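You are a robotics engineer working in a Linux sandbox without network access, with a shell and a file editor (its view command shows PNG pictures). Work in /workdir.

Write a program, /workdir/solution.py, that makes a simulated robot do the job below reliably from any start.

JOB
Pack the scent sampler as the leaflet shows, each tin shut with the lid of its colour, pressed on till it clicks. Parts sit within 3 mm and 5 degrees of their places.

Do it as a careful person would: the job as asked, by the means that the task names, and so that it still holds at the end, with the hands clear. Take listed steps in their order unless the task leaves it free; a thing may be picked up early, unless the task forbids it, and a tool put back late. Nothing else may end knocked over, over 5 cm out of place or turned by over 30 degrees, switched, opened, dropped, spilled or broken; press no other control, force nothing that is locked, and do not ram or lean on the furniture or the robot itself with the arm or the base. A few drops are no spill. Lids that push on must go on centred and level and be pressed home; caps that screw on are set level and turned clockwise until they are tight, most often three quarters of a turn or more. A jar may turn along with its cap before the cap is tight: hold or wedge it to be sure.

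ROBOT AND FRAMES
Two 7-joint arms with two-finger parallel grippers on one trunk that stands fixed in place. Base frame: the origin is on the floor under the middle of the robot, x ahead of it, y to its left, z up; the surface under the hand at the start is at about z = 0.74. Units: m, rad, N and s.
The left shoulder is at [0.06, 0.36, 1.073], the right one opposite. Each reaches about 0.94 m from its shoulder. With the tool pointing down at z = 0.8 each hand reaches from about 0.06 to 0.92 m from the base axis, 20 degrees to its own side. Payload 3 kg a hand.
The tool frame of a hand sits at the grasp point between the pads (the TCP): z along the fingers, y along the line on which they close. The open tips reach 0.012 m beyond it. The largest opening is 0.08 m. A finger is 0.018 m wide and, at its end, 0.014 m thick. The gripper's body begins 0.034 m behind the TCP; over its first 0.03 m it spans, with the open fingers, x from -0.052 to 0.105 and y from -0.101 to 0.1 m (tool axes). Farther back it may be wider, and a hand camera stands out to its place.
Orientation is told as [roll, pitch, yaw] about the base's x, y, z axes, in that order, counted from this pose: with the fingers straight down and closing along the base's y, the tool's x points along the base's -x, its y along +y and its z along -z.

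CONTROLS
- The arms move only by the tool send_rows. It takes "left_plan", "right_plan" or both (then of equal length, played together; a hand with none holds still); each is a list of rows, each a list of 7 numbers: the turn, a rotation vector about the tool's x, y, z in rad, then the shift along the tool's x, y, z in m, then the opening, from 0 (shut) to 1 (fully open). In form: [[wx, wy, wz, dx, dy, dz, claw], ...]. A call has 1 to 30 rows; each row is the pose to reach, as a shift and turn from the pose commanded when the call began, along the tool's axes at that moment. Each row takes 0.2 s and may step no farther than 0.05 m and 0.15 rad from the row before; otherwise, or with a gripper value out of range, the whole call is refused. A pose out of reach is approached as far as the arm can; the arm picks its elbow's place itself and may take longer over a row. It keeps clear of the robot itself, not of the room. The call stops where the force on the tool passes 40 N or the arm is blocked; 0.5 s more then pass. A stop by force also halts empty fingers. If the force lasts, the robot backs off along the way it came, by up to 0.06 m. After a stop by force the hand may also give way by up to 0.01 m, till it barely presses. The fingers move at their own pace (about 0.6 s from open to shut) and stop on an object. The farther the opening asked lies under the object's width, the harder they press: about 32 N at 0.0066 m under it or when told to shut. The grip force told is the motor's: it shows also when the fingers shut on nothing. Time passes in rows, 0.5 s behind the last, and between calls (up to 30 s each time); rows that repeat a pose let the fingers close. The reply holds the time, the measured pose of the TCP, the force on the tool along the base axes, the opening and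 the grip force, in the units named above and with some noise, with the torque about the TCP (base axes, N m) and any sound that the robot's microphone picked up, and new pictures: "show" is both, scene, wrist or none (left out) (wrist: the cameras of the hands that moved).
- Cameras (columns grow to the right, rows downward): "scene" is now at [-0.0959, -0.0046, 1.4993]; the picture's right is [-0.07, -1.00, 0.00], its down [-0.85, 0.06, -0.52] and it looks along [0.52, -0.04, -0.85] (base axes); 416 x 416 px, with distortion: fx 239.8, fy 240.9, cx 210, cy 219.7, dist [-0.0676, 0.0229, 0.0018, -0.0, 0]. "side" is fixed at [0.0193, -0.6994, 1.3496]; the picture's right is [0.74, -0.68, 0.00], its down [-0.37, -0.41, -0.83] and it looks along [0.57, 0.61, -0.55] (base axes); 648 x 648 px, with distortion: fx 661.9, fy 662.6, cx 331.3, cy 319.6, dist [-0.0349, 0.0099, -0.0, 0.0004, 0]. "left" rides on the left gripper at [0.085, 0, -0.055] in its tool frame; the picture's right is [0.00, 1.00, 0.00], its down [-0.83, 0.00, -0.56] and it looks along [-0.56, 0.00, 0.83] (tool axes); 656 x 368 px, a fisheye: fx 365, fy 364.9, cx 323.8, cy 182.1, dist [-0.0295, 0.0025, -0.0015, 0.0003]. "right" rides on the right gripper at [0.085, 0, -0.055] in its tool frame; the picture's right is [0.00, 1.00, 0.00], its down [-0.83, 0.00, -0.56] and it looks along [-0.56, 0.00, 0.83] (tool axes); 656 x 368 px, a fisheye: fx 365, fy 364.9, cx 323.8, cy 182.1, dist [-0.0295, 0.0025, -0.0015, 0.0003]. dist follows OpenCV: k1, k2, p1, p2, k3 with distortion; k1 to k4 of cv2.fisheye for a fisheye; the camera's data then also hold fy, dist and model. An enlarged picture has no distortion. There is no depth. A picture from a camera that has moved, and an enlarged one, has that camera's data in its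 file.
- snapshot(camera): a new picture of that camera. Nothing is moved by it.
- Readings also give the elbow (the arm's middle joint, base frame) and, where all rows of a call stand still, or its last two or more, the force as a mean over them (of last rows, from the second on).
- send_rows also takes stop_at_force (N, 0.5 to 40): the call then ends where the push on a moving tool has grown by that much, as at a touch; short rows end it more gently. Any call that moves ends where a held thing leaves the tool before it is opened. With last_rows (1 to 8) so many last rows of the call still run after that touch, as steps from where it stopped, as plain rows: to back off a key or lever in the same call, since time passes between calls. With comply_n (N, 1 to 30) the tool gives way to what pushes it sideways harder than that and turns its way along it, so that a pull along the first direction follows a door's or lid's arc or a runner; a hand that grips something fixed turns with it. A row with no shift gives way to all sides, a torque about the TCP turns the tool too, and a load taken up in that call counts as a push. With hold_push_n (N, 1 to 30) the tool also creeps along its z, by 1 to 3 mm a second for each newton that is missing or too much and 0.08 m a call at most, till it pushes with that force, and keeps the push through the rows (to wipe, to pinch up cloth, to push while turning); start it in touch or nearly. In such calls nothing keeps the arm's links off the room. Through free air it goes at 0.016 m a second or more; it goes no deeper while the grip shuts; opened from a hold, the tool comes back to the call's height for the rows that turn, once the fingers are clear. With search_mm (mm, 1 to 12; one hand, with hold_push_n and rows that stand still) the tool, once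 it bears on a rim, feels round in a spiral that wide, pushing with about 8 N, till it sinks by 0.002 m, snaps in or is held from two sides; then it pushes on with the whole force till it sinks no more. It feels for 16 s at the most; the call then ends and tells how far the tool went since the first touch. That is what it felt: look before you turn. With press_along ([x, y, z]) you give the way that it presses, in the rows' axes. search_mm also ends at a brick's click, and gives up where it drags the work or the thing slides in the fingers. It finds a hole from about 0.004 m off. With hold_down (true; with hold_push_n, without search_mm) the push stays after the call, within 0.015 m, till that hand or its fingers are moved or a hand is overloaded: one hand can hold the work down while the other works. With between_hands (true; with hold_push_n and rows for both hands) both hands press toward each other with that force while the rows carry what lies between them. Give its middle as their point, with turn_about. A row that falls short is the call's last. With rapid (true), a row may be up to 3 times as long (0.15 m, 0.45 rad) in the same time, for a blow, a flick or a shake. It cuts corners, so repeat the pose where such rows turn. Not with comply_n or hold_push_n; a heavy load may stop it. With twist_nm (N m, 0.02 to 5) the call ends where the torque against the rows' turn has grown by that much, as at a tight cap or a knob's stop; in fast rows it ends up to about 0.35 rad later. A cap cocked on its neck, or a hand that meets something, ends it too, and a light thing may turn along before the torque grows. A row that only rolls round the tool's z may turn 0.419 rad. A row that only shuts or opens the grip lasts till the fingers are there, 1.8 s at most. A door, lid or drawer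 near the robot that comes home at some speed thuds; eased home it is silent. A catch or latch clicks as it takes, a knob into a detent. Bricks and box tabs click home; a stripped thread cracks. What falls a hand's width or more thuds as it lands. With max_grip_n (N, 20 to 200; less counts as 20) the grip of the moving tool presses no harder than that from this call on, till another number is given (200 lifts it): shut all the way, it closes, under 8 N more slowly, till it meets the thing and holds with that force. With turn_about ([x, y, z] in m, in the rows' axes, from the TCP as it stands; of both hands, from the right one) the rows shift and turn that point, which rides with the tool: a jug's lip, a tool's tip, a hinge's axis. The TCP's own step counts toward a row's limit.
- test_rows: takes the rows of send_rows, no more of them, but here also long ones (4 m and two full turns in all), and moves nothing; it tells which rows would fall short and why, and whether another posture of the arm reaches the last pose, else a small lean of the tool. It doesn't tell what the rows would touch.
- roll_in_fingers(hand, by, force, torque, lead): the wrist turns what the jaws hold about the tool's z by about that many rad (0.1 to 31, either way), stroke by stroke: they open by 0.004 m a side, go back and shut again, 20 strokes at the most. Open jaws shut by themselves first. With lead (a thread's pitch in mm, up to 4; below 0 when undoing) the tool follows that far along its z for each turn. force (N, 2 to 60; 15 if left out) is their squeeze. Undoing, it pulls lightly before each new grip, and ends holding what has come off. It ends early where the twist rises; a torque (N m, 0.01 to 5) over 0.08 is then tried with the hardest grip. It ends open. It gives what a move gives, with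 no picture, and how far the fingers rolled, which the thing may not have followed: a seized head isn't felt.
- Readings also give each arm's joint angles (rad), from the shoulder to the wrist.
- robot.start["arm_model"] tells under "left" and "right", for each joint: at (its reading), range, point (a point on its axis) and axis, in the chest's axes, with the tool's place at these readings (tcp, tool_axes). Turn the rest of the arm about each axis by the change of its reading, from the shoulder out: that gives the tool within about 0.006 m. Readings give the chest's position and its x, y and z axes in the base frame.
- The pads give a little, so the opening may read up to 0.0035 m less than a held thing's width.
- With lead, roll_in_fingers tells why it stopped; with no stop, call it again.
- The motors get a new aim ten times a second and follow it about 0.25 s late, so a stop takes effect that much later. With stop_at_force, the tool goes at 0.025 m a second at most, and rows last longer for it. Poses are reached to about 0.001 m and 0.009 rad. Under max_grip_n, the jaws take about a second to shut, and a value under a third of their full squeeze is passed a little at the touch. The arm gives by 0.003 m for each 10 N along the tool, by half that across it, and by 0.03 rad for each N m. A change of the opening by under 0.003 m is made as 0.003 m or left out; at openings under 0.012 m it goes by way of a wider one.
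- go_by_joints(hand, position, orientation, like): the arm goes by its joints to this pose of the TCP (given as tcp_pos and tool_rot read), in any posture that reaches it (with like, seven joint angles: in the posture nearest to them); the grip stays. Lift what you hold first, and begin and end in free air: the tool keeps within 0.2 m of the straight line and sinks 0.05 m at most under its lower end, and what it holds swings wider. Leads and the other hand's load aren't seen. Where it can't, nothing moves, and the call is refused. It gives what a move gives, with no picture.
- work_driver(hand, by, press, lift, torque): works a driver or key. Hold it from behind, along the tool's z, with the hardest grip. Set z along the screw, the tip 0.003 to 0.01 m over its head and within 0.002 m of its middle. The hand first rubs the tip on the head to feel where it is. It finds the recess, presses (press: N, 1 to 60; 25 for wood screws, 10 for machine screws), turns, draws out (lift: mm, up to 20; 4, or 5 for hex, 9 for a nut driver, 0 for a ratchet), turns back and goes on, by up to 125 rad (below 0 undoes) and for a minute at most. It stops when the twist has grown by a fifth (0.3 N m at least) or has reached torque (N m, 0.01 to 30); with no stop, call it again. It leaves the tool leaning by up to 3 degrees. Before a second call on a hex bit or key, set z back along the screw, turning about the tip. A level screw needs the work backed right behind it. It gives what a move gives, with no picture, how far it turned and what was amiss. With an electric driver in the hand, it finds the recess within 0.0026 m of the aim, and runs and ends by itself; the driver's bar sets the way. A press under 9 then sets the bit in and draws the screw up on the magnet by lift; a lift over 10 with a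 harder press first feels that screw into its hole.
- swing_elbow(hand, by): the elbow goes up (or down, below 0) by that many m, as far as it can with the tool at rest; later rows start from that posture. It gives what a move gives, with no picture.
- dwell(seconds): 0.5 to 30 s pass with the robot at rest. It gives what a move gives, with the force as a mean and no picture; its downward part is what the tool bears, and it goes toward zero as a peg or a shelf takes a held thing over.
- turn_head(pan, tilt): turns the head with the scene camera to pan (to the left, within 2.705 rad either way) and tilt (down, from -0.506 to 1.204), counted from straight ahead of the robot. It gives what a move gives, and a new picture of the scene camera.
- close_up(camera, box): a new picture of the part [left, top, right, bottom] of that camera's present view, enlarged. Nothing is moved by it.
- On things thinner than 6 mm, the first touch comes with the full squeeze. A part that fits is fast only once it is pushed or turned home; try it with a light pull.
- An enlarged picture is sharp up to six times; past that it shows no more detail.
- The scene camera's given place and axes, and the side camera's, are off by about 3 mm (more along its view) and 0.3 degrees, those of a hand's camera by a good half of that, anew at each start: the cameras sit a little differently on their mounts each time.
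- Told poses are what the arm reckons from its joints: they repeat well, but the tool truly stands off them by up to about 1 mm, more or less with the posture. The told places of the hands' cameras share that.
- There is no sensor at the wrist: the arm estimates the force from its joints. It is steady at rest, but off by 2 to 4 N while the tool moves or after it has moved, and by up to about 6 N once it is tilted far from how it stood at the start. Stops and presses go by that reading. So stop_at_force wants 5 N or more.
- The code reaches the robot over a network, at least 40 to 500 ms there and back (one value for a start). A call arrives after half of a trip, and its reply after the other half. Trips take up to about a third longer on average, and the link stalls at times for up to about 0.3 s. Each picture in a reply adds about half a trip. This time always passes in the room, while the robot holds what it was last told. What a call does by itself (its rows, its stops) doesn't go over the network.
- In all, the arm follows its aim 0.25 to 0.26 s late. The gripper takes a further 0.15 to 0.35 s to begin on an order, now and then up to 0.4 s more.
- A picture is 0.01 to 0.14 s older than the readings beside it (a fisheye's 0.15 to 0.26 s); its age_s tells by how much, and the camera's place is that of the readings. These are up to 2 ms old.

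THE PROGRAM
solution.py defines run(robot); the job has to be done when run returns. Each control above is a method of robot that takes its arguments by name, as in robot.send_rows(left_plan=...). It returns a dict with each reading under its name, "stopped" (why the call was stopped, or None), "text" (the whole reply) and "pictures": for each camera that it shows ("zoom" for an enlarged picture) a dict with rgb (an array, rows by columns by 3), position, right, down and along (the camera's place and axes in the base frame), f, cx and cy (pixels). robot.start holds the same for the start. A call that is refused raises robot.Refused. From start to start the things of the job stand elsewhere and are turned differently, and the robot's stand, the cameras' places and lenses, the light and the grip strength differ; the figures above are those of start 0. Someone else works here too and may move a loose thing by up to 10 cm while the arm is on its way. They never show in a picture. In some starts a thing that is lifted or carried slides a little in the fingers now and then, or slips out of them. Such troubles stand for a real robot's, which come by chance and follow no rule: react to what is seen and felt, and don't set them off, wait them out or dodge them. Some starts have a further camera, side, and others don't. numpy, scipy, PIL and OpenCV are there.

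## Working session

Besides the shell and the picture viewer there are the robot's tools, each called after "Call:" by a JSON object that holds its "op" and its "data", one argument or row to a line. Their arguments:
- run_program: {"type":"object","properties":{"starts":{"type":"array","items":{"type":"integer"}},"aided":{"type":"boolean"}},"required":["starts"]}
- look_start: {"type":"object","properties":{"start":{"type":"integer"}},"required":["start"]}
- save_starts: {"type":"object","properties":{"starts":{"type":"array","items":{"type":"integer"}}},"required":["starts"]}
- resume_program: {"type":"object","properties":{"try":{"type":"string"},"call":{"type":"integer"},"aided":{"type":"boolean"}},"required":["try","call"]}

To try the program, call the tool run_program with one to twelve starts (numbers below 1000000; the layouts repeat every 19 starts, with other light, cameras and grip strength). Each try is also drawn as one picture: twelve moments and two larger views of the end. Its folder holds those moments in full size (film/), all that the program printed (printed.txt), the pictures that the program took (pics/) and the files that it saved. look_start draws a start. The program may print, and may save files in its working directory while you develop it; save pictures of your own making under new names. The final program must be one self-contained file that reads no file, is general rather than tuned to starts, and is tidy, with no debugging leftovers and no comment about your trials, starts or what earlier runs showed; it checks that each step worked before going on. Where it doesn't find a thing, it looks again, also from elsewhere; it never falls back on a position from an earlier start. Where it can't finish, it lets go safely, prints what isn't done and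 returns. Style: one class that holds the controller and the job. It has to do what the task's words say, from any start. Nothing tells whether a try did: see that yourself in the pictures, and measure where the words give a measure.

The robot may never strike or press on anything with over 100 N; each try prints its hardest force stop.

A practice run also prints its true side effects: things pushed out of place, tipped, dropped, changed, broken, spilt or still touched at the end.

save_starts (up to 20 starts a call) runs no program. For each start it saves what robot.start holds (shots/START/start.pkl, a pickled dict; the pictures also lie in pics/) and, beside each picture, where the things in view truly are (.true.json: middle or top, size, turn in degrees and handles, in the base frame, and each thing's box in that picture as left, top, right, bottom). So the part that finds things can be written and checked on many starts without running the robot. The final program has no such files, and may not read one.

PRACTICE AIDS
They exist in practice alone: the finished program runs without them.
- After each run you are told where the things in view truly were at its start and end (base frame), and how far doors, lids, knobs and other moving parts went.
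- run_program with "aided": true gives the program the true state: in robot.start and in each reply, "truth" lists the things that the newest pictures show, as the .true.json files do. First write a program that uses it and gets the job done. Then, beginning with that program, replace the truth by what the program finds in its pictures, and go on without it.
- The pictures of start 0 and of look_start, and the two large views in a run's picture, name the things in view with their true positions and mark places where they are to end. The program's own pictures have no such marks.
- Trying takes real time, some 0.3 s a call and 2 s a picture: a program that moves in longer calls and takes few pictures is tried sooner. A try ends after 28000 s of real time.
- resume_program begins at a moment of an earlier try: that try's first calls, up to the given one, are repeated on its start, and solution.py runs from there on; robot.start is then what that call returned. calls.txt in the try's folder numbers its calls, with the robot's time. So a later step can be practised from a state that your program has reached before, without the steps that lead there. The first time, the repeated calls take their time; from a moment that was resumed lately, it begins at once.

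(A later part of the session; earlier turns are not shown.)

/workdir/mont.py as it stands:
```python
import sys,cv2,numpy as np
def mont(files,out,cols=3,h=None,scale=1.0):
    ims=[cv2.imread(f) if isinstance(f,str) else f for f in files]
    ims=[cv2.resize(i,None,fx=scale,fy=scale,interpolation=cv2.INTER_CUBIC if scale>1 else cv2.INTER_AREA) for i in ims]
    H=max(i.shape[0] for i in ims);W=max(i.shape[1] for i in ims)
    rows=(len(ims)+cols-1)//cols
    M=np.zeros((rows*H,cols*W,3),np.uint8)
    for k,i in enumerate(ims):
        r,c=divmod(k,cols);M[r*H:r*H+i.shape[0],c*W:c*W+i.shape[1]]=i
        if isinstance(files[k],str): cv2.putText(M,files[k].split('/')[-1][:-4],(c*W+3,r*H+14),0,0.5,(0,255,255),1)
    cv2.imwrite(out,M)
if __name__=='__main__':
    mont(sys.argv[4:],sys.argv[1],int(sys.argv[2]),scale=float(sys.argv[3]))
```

View /workdir/v/a.png

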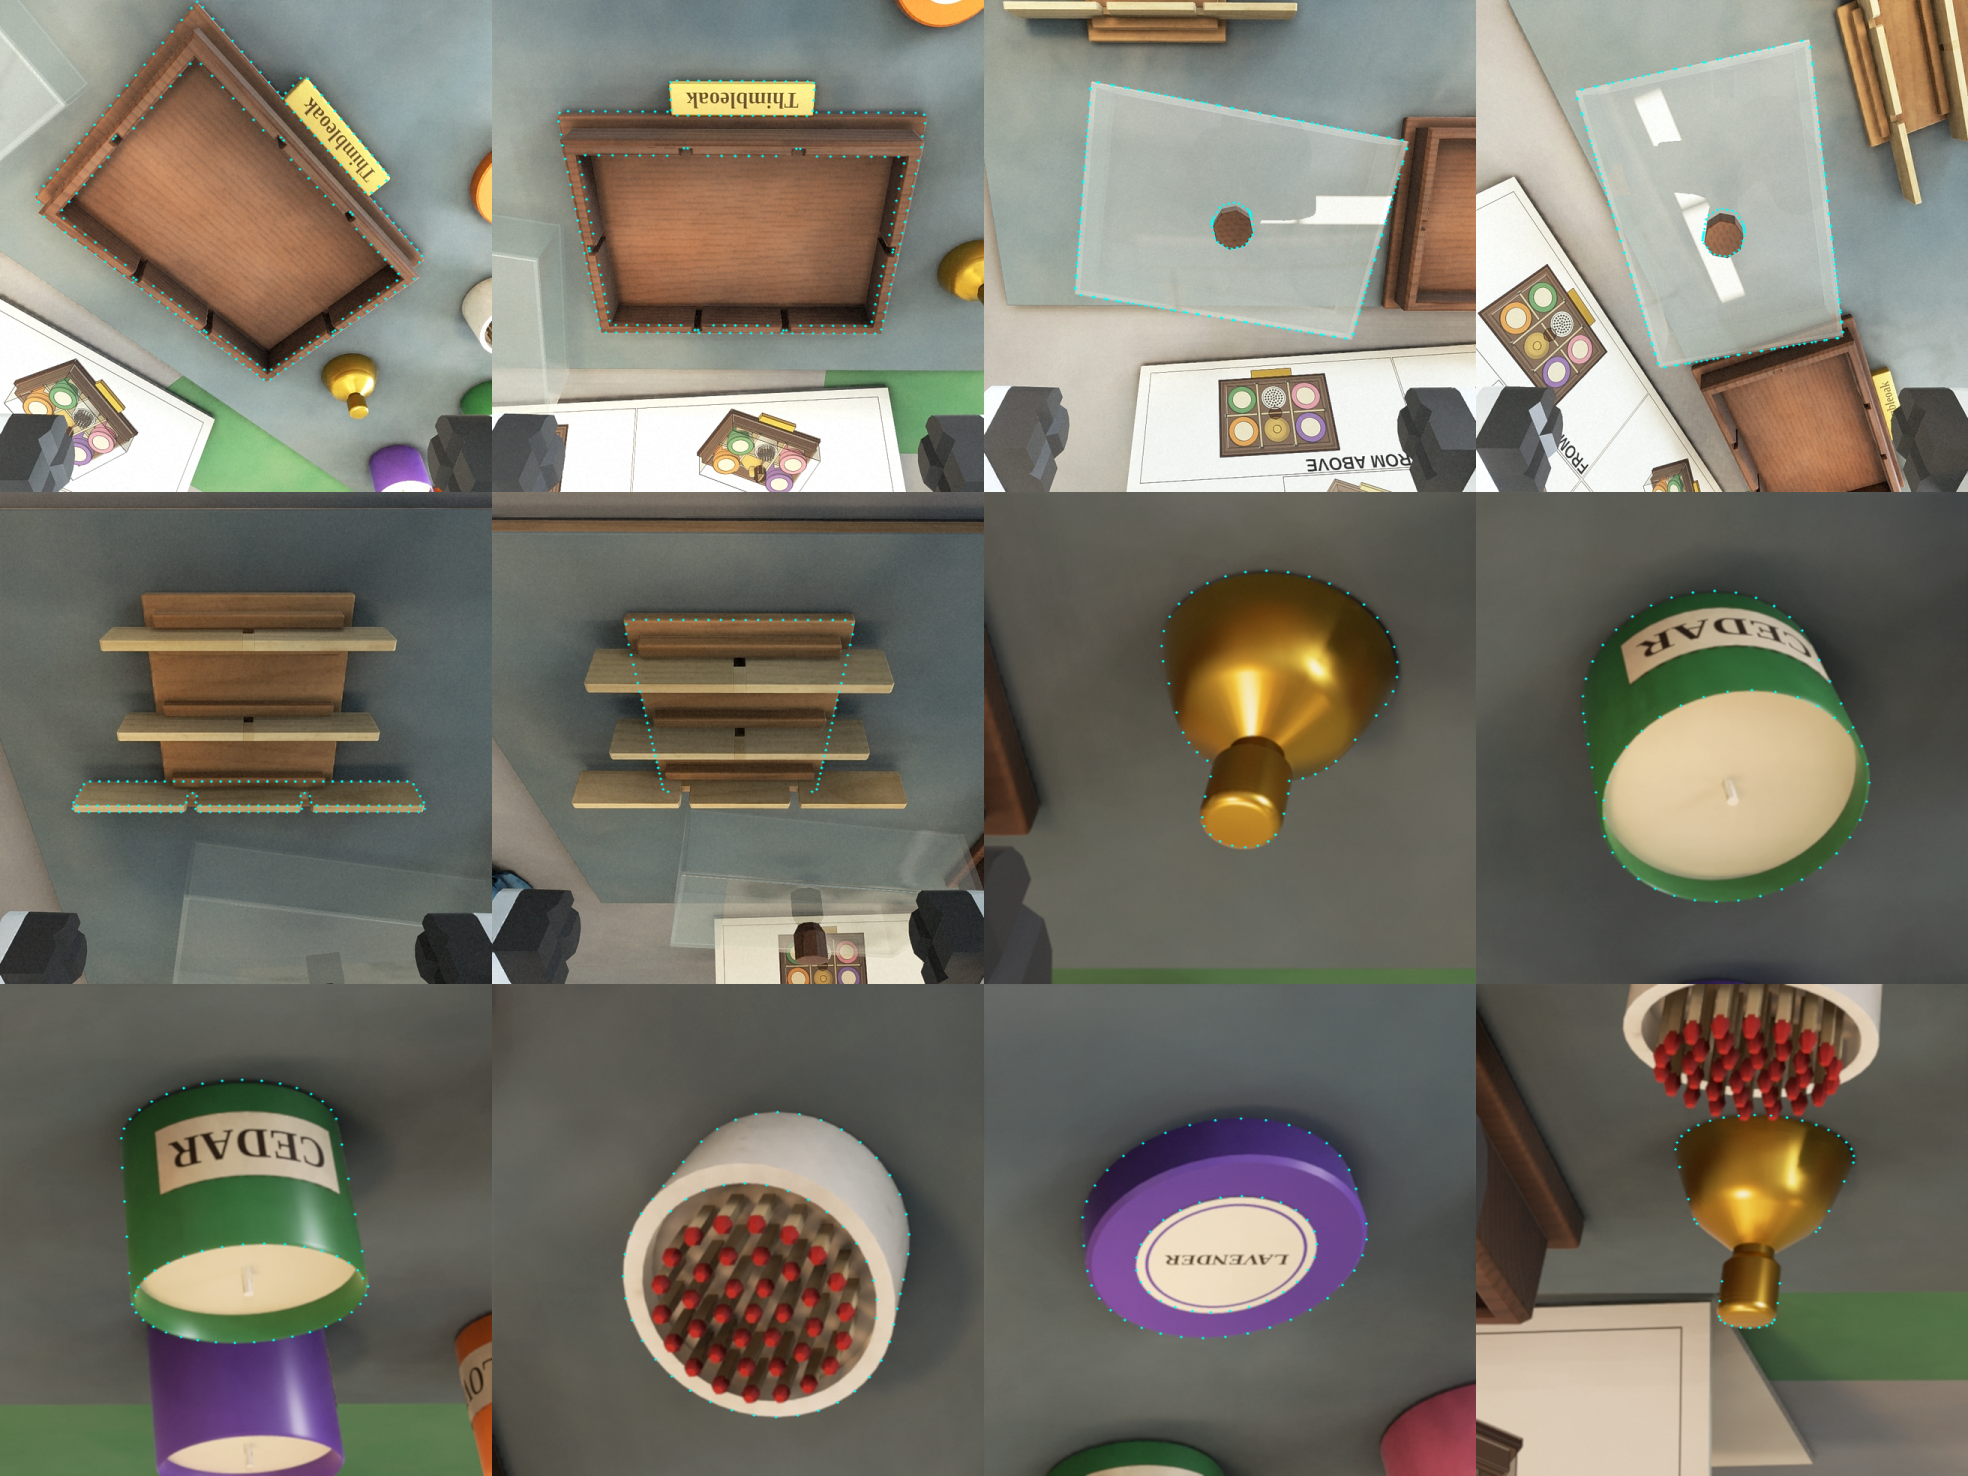

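```bash
cd /workdir; ls; cat src/p1_head.py; cat build.py dev.py
```

```text
aided.py
build.py
dev.py
mont.py
packer.py
pics
runs
shots
show.py
solution.py
src
start0
t1.py
truth19.txt
v
"""Packs the scent sampler: dividers, tins, lids, match pot, snuffer bell and cover.

Things are found by fitting their outlines to the hand cameras' pictures. Each one is then
moved with a grasp that is checked for reach and clearance, and is looked at again over its
place and after it is let go. Poses are 4 x 4 matrices in the base frame; a thing's own frame
has its origin in the middle of its underside, z up and its front (plate, label) toward -y.
"""
from types import SimpleNamespace as Record

import cv2
import numpy as np
from scipy.spatial import ConvexHull
from scipy.spatial.transform import Rotation

HANDS = ("left", "right")
COLOURS = ("purple", "orange", "green", "pink")
UP = np.array([0.0, 0.0, 1.0])
TOOL_DOWN = np.diag([-1.0, 1.0, -1.0, 1.0])
MM = 0.001

# Paints as (hue, hue tolerance, least saturation, most saturation, least value), hue in degrees.
PAINTS = {
    "purple": (275, 25, 0.30, 1.0, 0.05),
    "orange": (22, 8, 0.68, 1.0, 0.38),
    "green": (122, 28, 0.35, 1.0, 0.05),
    "pink": (348, 15, 0.33, 0.8, 0.25),
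    "cream": (40, 180, 0.0, 0.46, 0.52),
    "white": (40, 180, 0.0, 0.42, 0.36),
    "red": (6, 13, 0.48, 1.0, 0.10),
    "brass": (40, 11, 0.58, 1.0, 0.12),
    "walnut": (18, 8, 0.40, 0.85, 0.05),
    "oak": (26, 7, 0.48, 0.82, 0.15),
    "birch": (37, 9, 0.28, 0.70, 0.25),
}


class Trouble(Exception):
    """A step did not go as planned."""


class Packer:
    """The controller and the job."""

    # ------------------------------------------------------------------ geometry

    @staticmethod
    def frame(position=(0, 0, 0), turn=(0, 0, 0)):
        """Pose(s) from positions and rotation vectors."""
        position, turn = np.asarray(position, float), np.asarray(turn, float)
        count = np.broadcast_shapes(position.shape[:-1], turn.shape[:-1])
        pose = np.zeros(count + (4, 4))
        pose[..., :3, :3] = Rotation.from_rotvec(turn.reshape(-1, 3)).as_matrix().reshape(
            turn.shape[:-1] + (3, 3))
        pose[..., :3, 3] = position
        pose[..., 3, 3] = 1.0
        return pose

    @staticmethod
    def apply(pose, points):
        return points @ np.swapaxes(pose[..., :3, :3], -1, -2) + pose[..., None, :3, 3]

    @staticmethod
    def shifted(pose, by):
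        pose = pose.copy()
        pose[..., :3, 3] += by
        return pose

    @staticmethod
    def unit(vector):
        vector = np.asarray(vector, float)
        return vector / (np.linalg.norm(vector, axis=-1, keepdims=True) + 1e-12)

    @staticmethod
    def wrap(angle, period=2 * np.pi):
        return (angle + period / 2) % period - period / 2

    @staticmethod
    def yaw(pose):
        return np.arctan2(pose[..., 1, 0], pose[..., 0, 0])

    @staticmethod
    def tilt(pose):
        return np.arccos(np.clip(pose[..., 2, 2], -1, 1))

    @staticmethod
    def turn_between(first, second):
        """Rotation vector, in base axes, that takes the first pose to the second."""
        return Rotation.from_matrix(second[:3, :3] @ first[:3, :3].T).as_rotvec()

    def nudged(self, pose, shift, turn, pivot):
        """Pose(s) turned about the own point `pivot` and shifted, both in base axes."""
        centre = self.apply(pose, pivot[None])[..., 0, :]
        return self.frame(centre + shift, turn) @ self.shifted(pose, -centre)

    # ------------------------------------------------------------------ shapes

    @staticmethod
    def convex(corners):
        """A convex solid: its face planes, corners and bounding sphere. Corners in mm."""
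        corners = np.asarray(corners, float) * MM
        planes = np.unique(ConvexHull(corners).equations.round(6), axis=0)
        centre = (corners.min(0) + corners.max(0)) / 2
        return Record(planes=planes, corners=corners, centre=centre,
                      radius=np.linalg.norm(corners - centre, axis=1).max())

    def block(self, xs, ys, zs):
        return self.convex([(x, y, z) for x in xs for y in ys for z in zs])

    def drum(self, *rings, sides=24):
        """The convex solid round the z axis through rings of (radius, height)."""
        angles = np.arange(sides) * 2 * np.pi / sides
        return self.convex([(r * np.cos(a), r * np.sin(a), z) for r, z in rings for a in angles])

    def line(self, start, end, face, other, always=False, spacing=7.0):
        """Edge samples, each a row of point, tangent, both faces' normals and `always`.

        An edge shows where it is an outline; with `always`, wherever either face shows.
        """
        start, end = np.asarray(start, float), np.asarray(end, float)
        count = max(1, round(np.linalg.norm(end - start) / spacing))
        along = self.unit(end - start)
        return [np.r_[(start + (end - start) * (k + 0.5) / count) * MM, along, face, other, always]
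                for k in range(count)]

    def loop(self, outline, z, face, always=False, spacing=7.0, inward=False):
        """Samples of a level polygon, counter-clockwise, between a level face and its walls."""
        rows = []
        for start, end in zip(outline, list(outline[1:]) + [outline[0]]):
            wall = self.unit([end[1] - start[1], start[0] - end[0], 0]) * (-1 if inward else 1)
            rows += self.line((*start, z), (*end, z), face, wall, always, spacing)
        return rows

    def prism(self, outline, low, high, always=False, spacing=7.0):
        """Samples of all the edges of an upright prism."""
        rows = self.loop(outline, high, UP, always, spacing)
        rows += self.loop(outline, low, -UP, always, spacing)
        walls = [self.unit([b[1] - a[1], a[0] - b[0], 0])
                 for a, b in zip(outline, list(outline[1:]) + [outline[0]])]
        for k, corner in enumerate(outline):
            rows += self.line((*corner, low), (*corner, high), walls[k - 1], walls[k], False,
                              spacing)
        return rows

    def ring(self, radius, z, face, other, always=False, count=36):
        """Samples of a circle round the z axis; normals are given as (outward, upward)."""
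        rows = []
        for angle in np.arange(count) * 2 * np.pi / count:
            out = np.array([np.cos(angle), np.sin(angle), 0])
            rows.append(np.r_[(out * radius + UP * z) * MM, np.cross(UP, out),
                              self.unit(out * face[0] + UP * face[1]),
                              self.unit(out * other[0] + UP * other[1]), always])
        return rows

    def flank(self, low, high, levels, count=30):
        """Samples of the side of a cone between two rings of (radius, height)."""
        rows, half = [], np.pi / count
        for angle in np.arange(count) * 2 * half:
            out = np.array([[np.cos(a), np.sin(a), 0] for a in (angle, angle - half, angle + half)])
            faces = self.unit(out[1:] * (high[1] - low[1]) + UP * (low[0] - high[0]))
            start, end = out[0] * low[0] + UP * low[1], out[0] * high[0] + UP * high[1]
            rows += self.line(start, end, *faces, spacing=np.linalg.norm(end - start) / levels)
        return rows

    def band(self, radius, z, normal, paint, count=8):
        """Paint samples round the z axis, each as (point, normal, paint)."""
        outs = [np.array([np.cos(a), np.sin(a), 0])
                for a in (np.arange(count) + 0.5) * 2 * np.pi / count]
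        return [(out * radius + UP * z, out * normal[0] + UP * normal[1], paint) for out in outs]

    def shape(self, edges, paints, solids, **more):
        edges = np.array(edges, np.float32)
        corners = np.vstack([solid.corners for solid in solids])
        centre = (corners.min(0) + corners.max(0)) / 2
        fields = dict(
            points=edges[:, :3], tangents=edges[:, 3:6], faces=edges[:, 6:9],
            others=edges[:, 9:12], always=edges[:, 12] > 0,
            spots=np.array([paint[0] for paint in paints], np.float32) * np.float32(MM),
            spot_faces=self.unit([paint[1] for paint in paints]).astype(np.float32),
            paints=np.array([list(PAINTS).index(paint[2]) for paint in paints]),
            solids=solids, opaque=solids, corners=corners, centre=centre,
            radius=np.linalg.norm(corners - centre, axis=1).max(), height=corners[:, 2].max(),
            period=0.0)
        return Record(**{**fields, **more})

    @staticmethod
    def oblong(x, y):
        return [(-x, -y), (x, -y), (x, y), (-x, y)]

    def case_shape(self):
        edges = self.loop(self.oblong(85, 56), 30, UP, True, inward=True)
        slots = [(88.9, 0, 1, 0), (-88.9, 0, -1, 0)]
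        slots += [(x, 59.9 * side, 0, side) for x in (-29, 29) for side in (-1, 1)]
        edges = [row for row in edges
                 if all(np.hypot(row[0] / MM - x, row[1] / MM - y) > 6 for x, y, _, _ in slots)]
        for x, y, out_x, out_y in slots:
            out, side = np.array([out_x, out_y, 0.0]), np.array([-out_y, out_x, 0.0])
            back = np.array([x, y, 30.0])
            edges += self.line(back - 2 * side, back + 2 * side, UP, -out, True, 2)
        edges += self.loop(self.oblong(93, 64), 28, UP)
        edges += [row for row in self.prism(self.oblong(100, 71), 0, 8)
                  if row[1] > -70 * MM or abs(row[0]) > 40 * MM]
        edges += self.prism([(-38, -87), (38, -87), (38, -71), (-38, -71)], 0, 8, spacing=6)
        paints = [((x, y, 30), UP, "walnut") for x in (-70, -10, 10, 70) for y in (-60, 60)]
        paints += [((x, y, 30), UP, "walnut") for x in (-89, 89) for y in (-30, 30)]
        paints += [((x, -81, 8), UP, "brass") for x in (-34, -20, -6, 6, 20, 34)]
        solids = [self.block((-100, 100), (-71, 71), (0, 8)),
                  self.block((-38, 38), (-87, -71), (0, 8))]
        for side in (-1, 1):
            solids.append(self.convex([(x, side * y, z) for x in (-91, 91)
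                                       for y, z in ((56, 8), (64, 8), (64, 28), (62, 30), (56, 30))]))
            solids.append(self.convex([(side * x, y, z) for y in (-62, 62)
                                       for x, z in ((85, 8), (93, 8), (93, 28), (91, 30), (85, 30))]))
        return self.shape(edges, paints, solids, period=2 * np.pi)

    def divider_shape(self, half, notches):
        """A slat with notches at the given x; they open upward if there are two."""
        def comb(y, deep):
            return [(x + dx, z) for x in notches
                    for dx, z in ((-2.4, y), (-2.4, deep), (2.4, deep), (2.4, y))]
        if len(notches) == 2:
            outline = [(-half, 0), (half, 0), (half, 22)] + comb(22, 11)[::-1] + [(-half, 22)]
        else:
            outline = [(-half, 0)] + comb(0, 11) + [(half, 0), (half, 22), (-half, 22)]
        edges = np.array(self.prism(outline, -2, 2, True, 5))
        for start in (0, 3, 6, 9):
            edges[:, start:start + 3] = edges[:, [start, start + 2, start + 1]] * [1, -1, 1]
        xs = np.linspace(8 - half, half - 8, 6)
        paints = [((x, 2 * side, z), (0, side, 0), "birch") for x in xs for side in (-1, 1)
                  for z in (10, 18)]
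        paints += [((x, 0, z), (0, 0, z - 1), "birch") for x in xs for z in (0, 22)]
        return self.shape(edges, paints, [self.block((-half, half), (-2, 2), (0, 22))],
                          period=np.pi, half=half * MM)

    def tin_shape(self, colour):
        edges = self.ring(23.9, 35.9, (0, 1), (1, 0)) + self.ring(23.2, 35.9, (0, 1), (-1, 0))
        edges += self.ring(23.9, 0.2, (0, -1), (1, 0)) + self.flank((24, 2), (24, 34), 4)
        paints = self.band(24, 30, (1, 0), colour, 12) + self.band(24, 5, (1, 0), colour)
        paints += self.band(7, 33, (0, 1), "cream", 4) + self.band(14, 0, (0, -1), colour, 6)
        return self.shape(edges, paints, [self.drum((24, 0), (24, 35.9))], width=48 * MM,
                          opaque=[self.drum((24, 0), (24, 30)), self.drum((22.8, 0), (22.8, 35.9))])

    def lid_shape(self, colour):
        edges = self.ring(26.3, 9.9, (0, 1), (1, 0)) + self.ring(26.4, 0, (0, -1), (1, 0))
        edges += self.ring(17, 10.4, (0, 1), (0, 1), True, 28)
        edges += self.flank((26.5, 1), (26.5, 9), 1)
        paints = self.band(21.5, 10.4, (0, 1), colour, 10) + self.band(9, 10.4, (0, 1), "cream", 6)
        paints += self.band(26.5, 5, (1, 0), colour, 6) + self.band(12, 3, (0, -1), colour)
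        return self.shape(edges, paints, [self.drum((26.5, 0), (26.5, 10.4))], width=53 * MM)

    def pot_shape(self):
        edges = self.ring(22.5, 31, (0, 1), (1, 0)) + self.ring(22.4, 0.2, (0, -1), (1, 0))
        edges += self.ring(19.4, 31, (0, 1), (-1, 0)) + self.flank((22.5, 2), (22.5, 29), 4)
        paints = self.band(22.5, 22, (1, 0), "white", 10) + self.band(21, 31, (0, 1), "white", 6)
        paints += self.band(8, 38, (0, 1), "red", 6) + self.band(12, 0, (0, -1), "white", 6)
        solids = [self.drum((22.5, 0), (22.5, 31)), self.drum((17.5, 31), (17.5, 40))]
        return self.shape(edges, paints, solids, width=45 * MM)

    def bell_shape(self):
        edges = self.ring(22.4, 0.2, (0, -1), (1, 0.42)) + self.flank((22.5, 0), (15.8, 16), 2)
        edges += self.ring(15.6, 16.2, (1, 0.42), (0.62, 0.8)) + self.flank((6.8, 29), (6.8, 38), 2)
        edges += self.ring(6.4, 39.4, (0, 1), (1, 0), count=18)
        paints = self.band(19, 8, (1, 0.42), "brass") + self.band(11, 20, (0.6, 0.8), "brass", 6)
        paints += self.band(12, 0, (0, -1), "brass", 6) + [((0, 0, 40), UP, "brass")]
        solids = [self.drum((22.5, 0), (15.7, 16.2), (5, 25)),
                  self.drum((6.8, 25), (6.8, 38.5), (5.5, 40), sides=12)]
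        return self.shape(edges, paints, solids, width=13.6 * MM)

    def cover_shape(self):
        knob = [(13 * np.cos(a), 13 * np.sin(a)) for a in np.arange(8) * np.pi / 4]
        edges = self.prism(self.oblong(97, 68), 0, 50.5, spacing=8)
        edges += self.loop(self.oblong(97, 68), 50.5, UP, True, 9)
        edges += self.prism(knob, 51, 71, spacing=3.5)
        paints = self.band(7, 71, (0, 1), "walnut") + self.band(12, 62, (1, 0), "walnut")
        solids = [self.block((-97, 97), (-68, 68), (0, 50.5)),
                  self.drum((13, 50.5), (13, 71), sides=8)]
        return self.shape(edges, paints, solids, opaque=solids[1:], period=np.pi, width=24 * MM)

    def stand_shape(self):
        edges = self.prism(self.oblong(45, 55), 0, 6, spacing=5)
        paints = [((x, y, 6), UP, "oak") for x in (-30, 0, 30) for y in (-20, 20)]
        solids = [self.block((-45, 45), (-55, 55), (0, 6))]
        solids += [self.block((-40, 40), (y - 7, y + 7), (6, 13)) for y in (-40, 0, 40)]
        return self.shape(edges, paints, solids, period=np.pi)

    def leaflet_shape(self):
        """A sheet that leans back on its foot; the frame lies under its lower edge."""
        lean = self.frame(turn=(1.107, 0, 0))
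        edges = np.array(self.loop([(-210, 0), (210, 0), (210, 297), (-210, 297)], 0, UP, True, 14))
        edges[:, :12] = (edges[:, :12].reshape(-1, 3) @ lean[:3, :3].T).reshape(-1, 12)
        sheet = [(x, y, 0) for x in (-204, -20, 204) for y in (15, 60, 120, 180)]
        paints = [(lean[:3, :3] @ spot, lean[:3, 2], "cream") for spot in sheet]
        solid = self.convex([(x, y, z) for x in (-210, 210)
                             for y, z in ((0, 0), (190, 0), (133, 265.6))])
        return self.shape(edges, paints, [solid], period=2 * np.pi, sheet=lean)

    def board_shape(self):
        edges = self.prism(self.oblong(400, 165), 0, 12, spacing=14)
        return self.shape(edges, [((0, 0, 12), UP, "white")],
                          [self.block((-400, 400), (-165, 165), (0, 12))], period=np.pi)

    def make_shapes(self):
        shapes = {
            "board": self.board_shape(), "leaflet": self.leaflet_shape(),
            "case": self.case_shape(), "cover": self.cover_shape(), "stand": self.stand_shape(),
            "long divider": self.divider_shape(88, (-29, 29)),
            "first short divider": self.divider_shape(59, (0,)),
            "second short divider": self.divider_shape(59, (0,)),
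            "match pot": self.pot_shape(), "snuffer bell": self.bell_shape()}
        for colour in COLOURS:
            shapes[colour + " tin"] = self.tin_shape(colour)
            shapes[colour + " lid"] = self.lid_shape(colour)
        return shapes

    def hand_solids(self, gap):
        """The fingers at this opening, then the gripper's body, camera and wrist (tool frame)."""
        inner, solids = gap / MM / 2, []
        for side in (-1, 1):
            solids.append(self.block((-9, 9), (side * inner, side * (inner + 14)), (-10, 12)))
            solids.append(self.convex([(x, side * (inner + y), z) for x in (-11, 11) for y, z in
                                       ((4, -8), (16, -2), (28, -36), (4, -36))]))
        return solids
import sys,glob
src=''.join(open(f).read() for f in sorted(glob.glob('/workdir/src/p*.py')))
open('/workdir/packer.py','w').write(src)
if len(sys.argv)>1:
    open('/workdir/solution.py','w').write(src+(open('/workdir/src/'+sys.argv[1]+'.py').read() if sys.argv[1]!='final' else ''))
import json,cv2,numpy as np,glob
from mont import mont
def load(path):
    path=path[:-4] if path.endswith('.png') else path
    p=json.load(open(path+'.json'))
    for k in('position','right','down','along','dist'):
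        if k in p: p[k]=np.array(p[k],float)
    p['rgb']=cv2.imread(path+'.png')[:,:,::-1].copy()
    return p
def proj(p,X):
    d=np.asarray(X,float)-p['position']; x,y,z=d@p['right'],d@p['down'],d@p['along']
    fy=p.get('fy',p['f'])
    if p.get('model')=='fisheye':
        r=np.hypot(x,y)+1e-12; th=np.arctan2(r,z); k=p['dist']
        td=th*(1+k[0]*th**2+k[1]*th**4+k[2]*th**6+k[3]*th**8)
        a,b=td*x/r,td*y/r
    else:
        a,b=x/z,y/z
        if p.get('model')=='radial':
            k=p['dist'];r2=a*a+b*b;s=1+k[0]*r2+k[1]*r2**2+k[4]*r2**3
            a,b=a*s+2*k[2]*a*b+k[3]*(r2+2*a*a),b*s+k[2]*(r2+2*b*b)+2*k[3]*a*b
    return np.stack([p['cx']+p['f']*a,p['cy']+fy*b],-1)
def ortho(p,O,U,V,ur,vr,res,grid=0.01,gain=1.0):
    us=np.arange(ur[0],ur[1],res);vs=np.arange(vr[0],vr[1],res)
    X=np.array(O)+us[None,:,None]*np.array(U)+vs[:,None,None]*np.array(V)
    m=proj(p,X).astype(np.float32)
    im=cv2.remap(p['rgb'],m[...,0],m[...,1],cv2.INTER_CUBIC)[:,:,::-1].copy()
    if gain!=1: im=(255*(im/255.)**(1/gain)).astype(np.uint8)
    if grid:
        for u in np.arange(np.ceil(ur[0]/grid),ur[1]/grid)*grid:
            x=int(round((u-ur[0])/res));cv2.line(im,(x,0),(x,8),(0,255,255),1);cv2.putText(im,'%d'%round(u*1000),(x-8,20),0,0.35,(0,255,255),1)
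        for v in np.arange(np.ceil(vr[0]/grid),vr[1]/grid)*grid:
            y=int(round((v-vr[0])/res));cv2.line(im,(0,y),(8,y),(0,255,255),1);cv2.putText(im,'%d'%round(v*1000),(10,y+4),0,0.35,(0,255,255),1)
    return im
import pickle
from scipy.spatial.transform import Rotation as Rot
def truth(s):
    T={}
    for f in sorted(glob.glob(f'shots/{s}/pics/*.true.json')):
        for t in json.load(open(f))['things']: T[(t['name'],tuple(t['centre']))]=t
    return list(T.values())
def tpose(t):
    a=np.radians(t['yaw']); M=np.eye(4); M[:3,:3]=Rot.from_rotvec([0,0,a]).as_matrix(); M[:3,3]=t['centre']; M[2,3]-=t['size'][2]/2
    if t['name']=='sampler case': M[:3,3]+=M[:3,1]*0.008
    return M
def mk():
    import packer
    P=packer.Packer.__new__(packer.Packer); P.random=np.random.default_rng(0); P.shapes=P.make_shapes(); return P
def draw(P,pic,items,scale=1,gain=1.3):
    im=(255*(pic.rgb[:,:,::-1]/255.)**(1/gain)).astype(np.uint8); im=cv2.resize(im,None,fx=scale,fy=scale,interpolation=cv2.INTER_CUBIC)
    for it in items:
        sh,pose=it[:2]; ch=P.visible_edges(sh,pose,pic,it[2] if len(it)>2 else [])
        for u,v in P.project(pic,P.apply(pose,sh.points[ch].astype(float))):
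            cv2.circle(im,(int(((u+.5)*scale-.5)*16),int(((v+.5)*scale-.5)*16)),18,(255,255,0),-1,cv2.LINE_AA,4)
    return im
```

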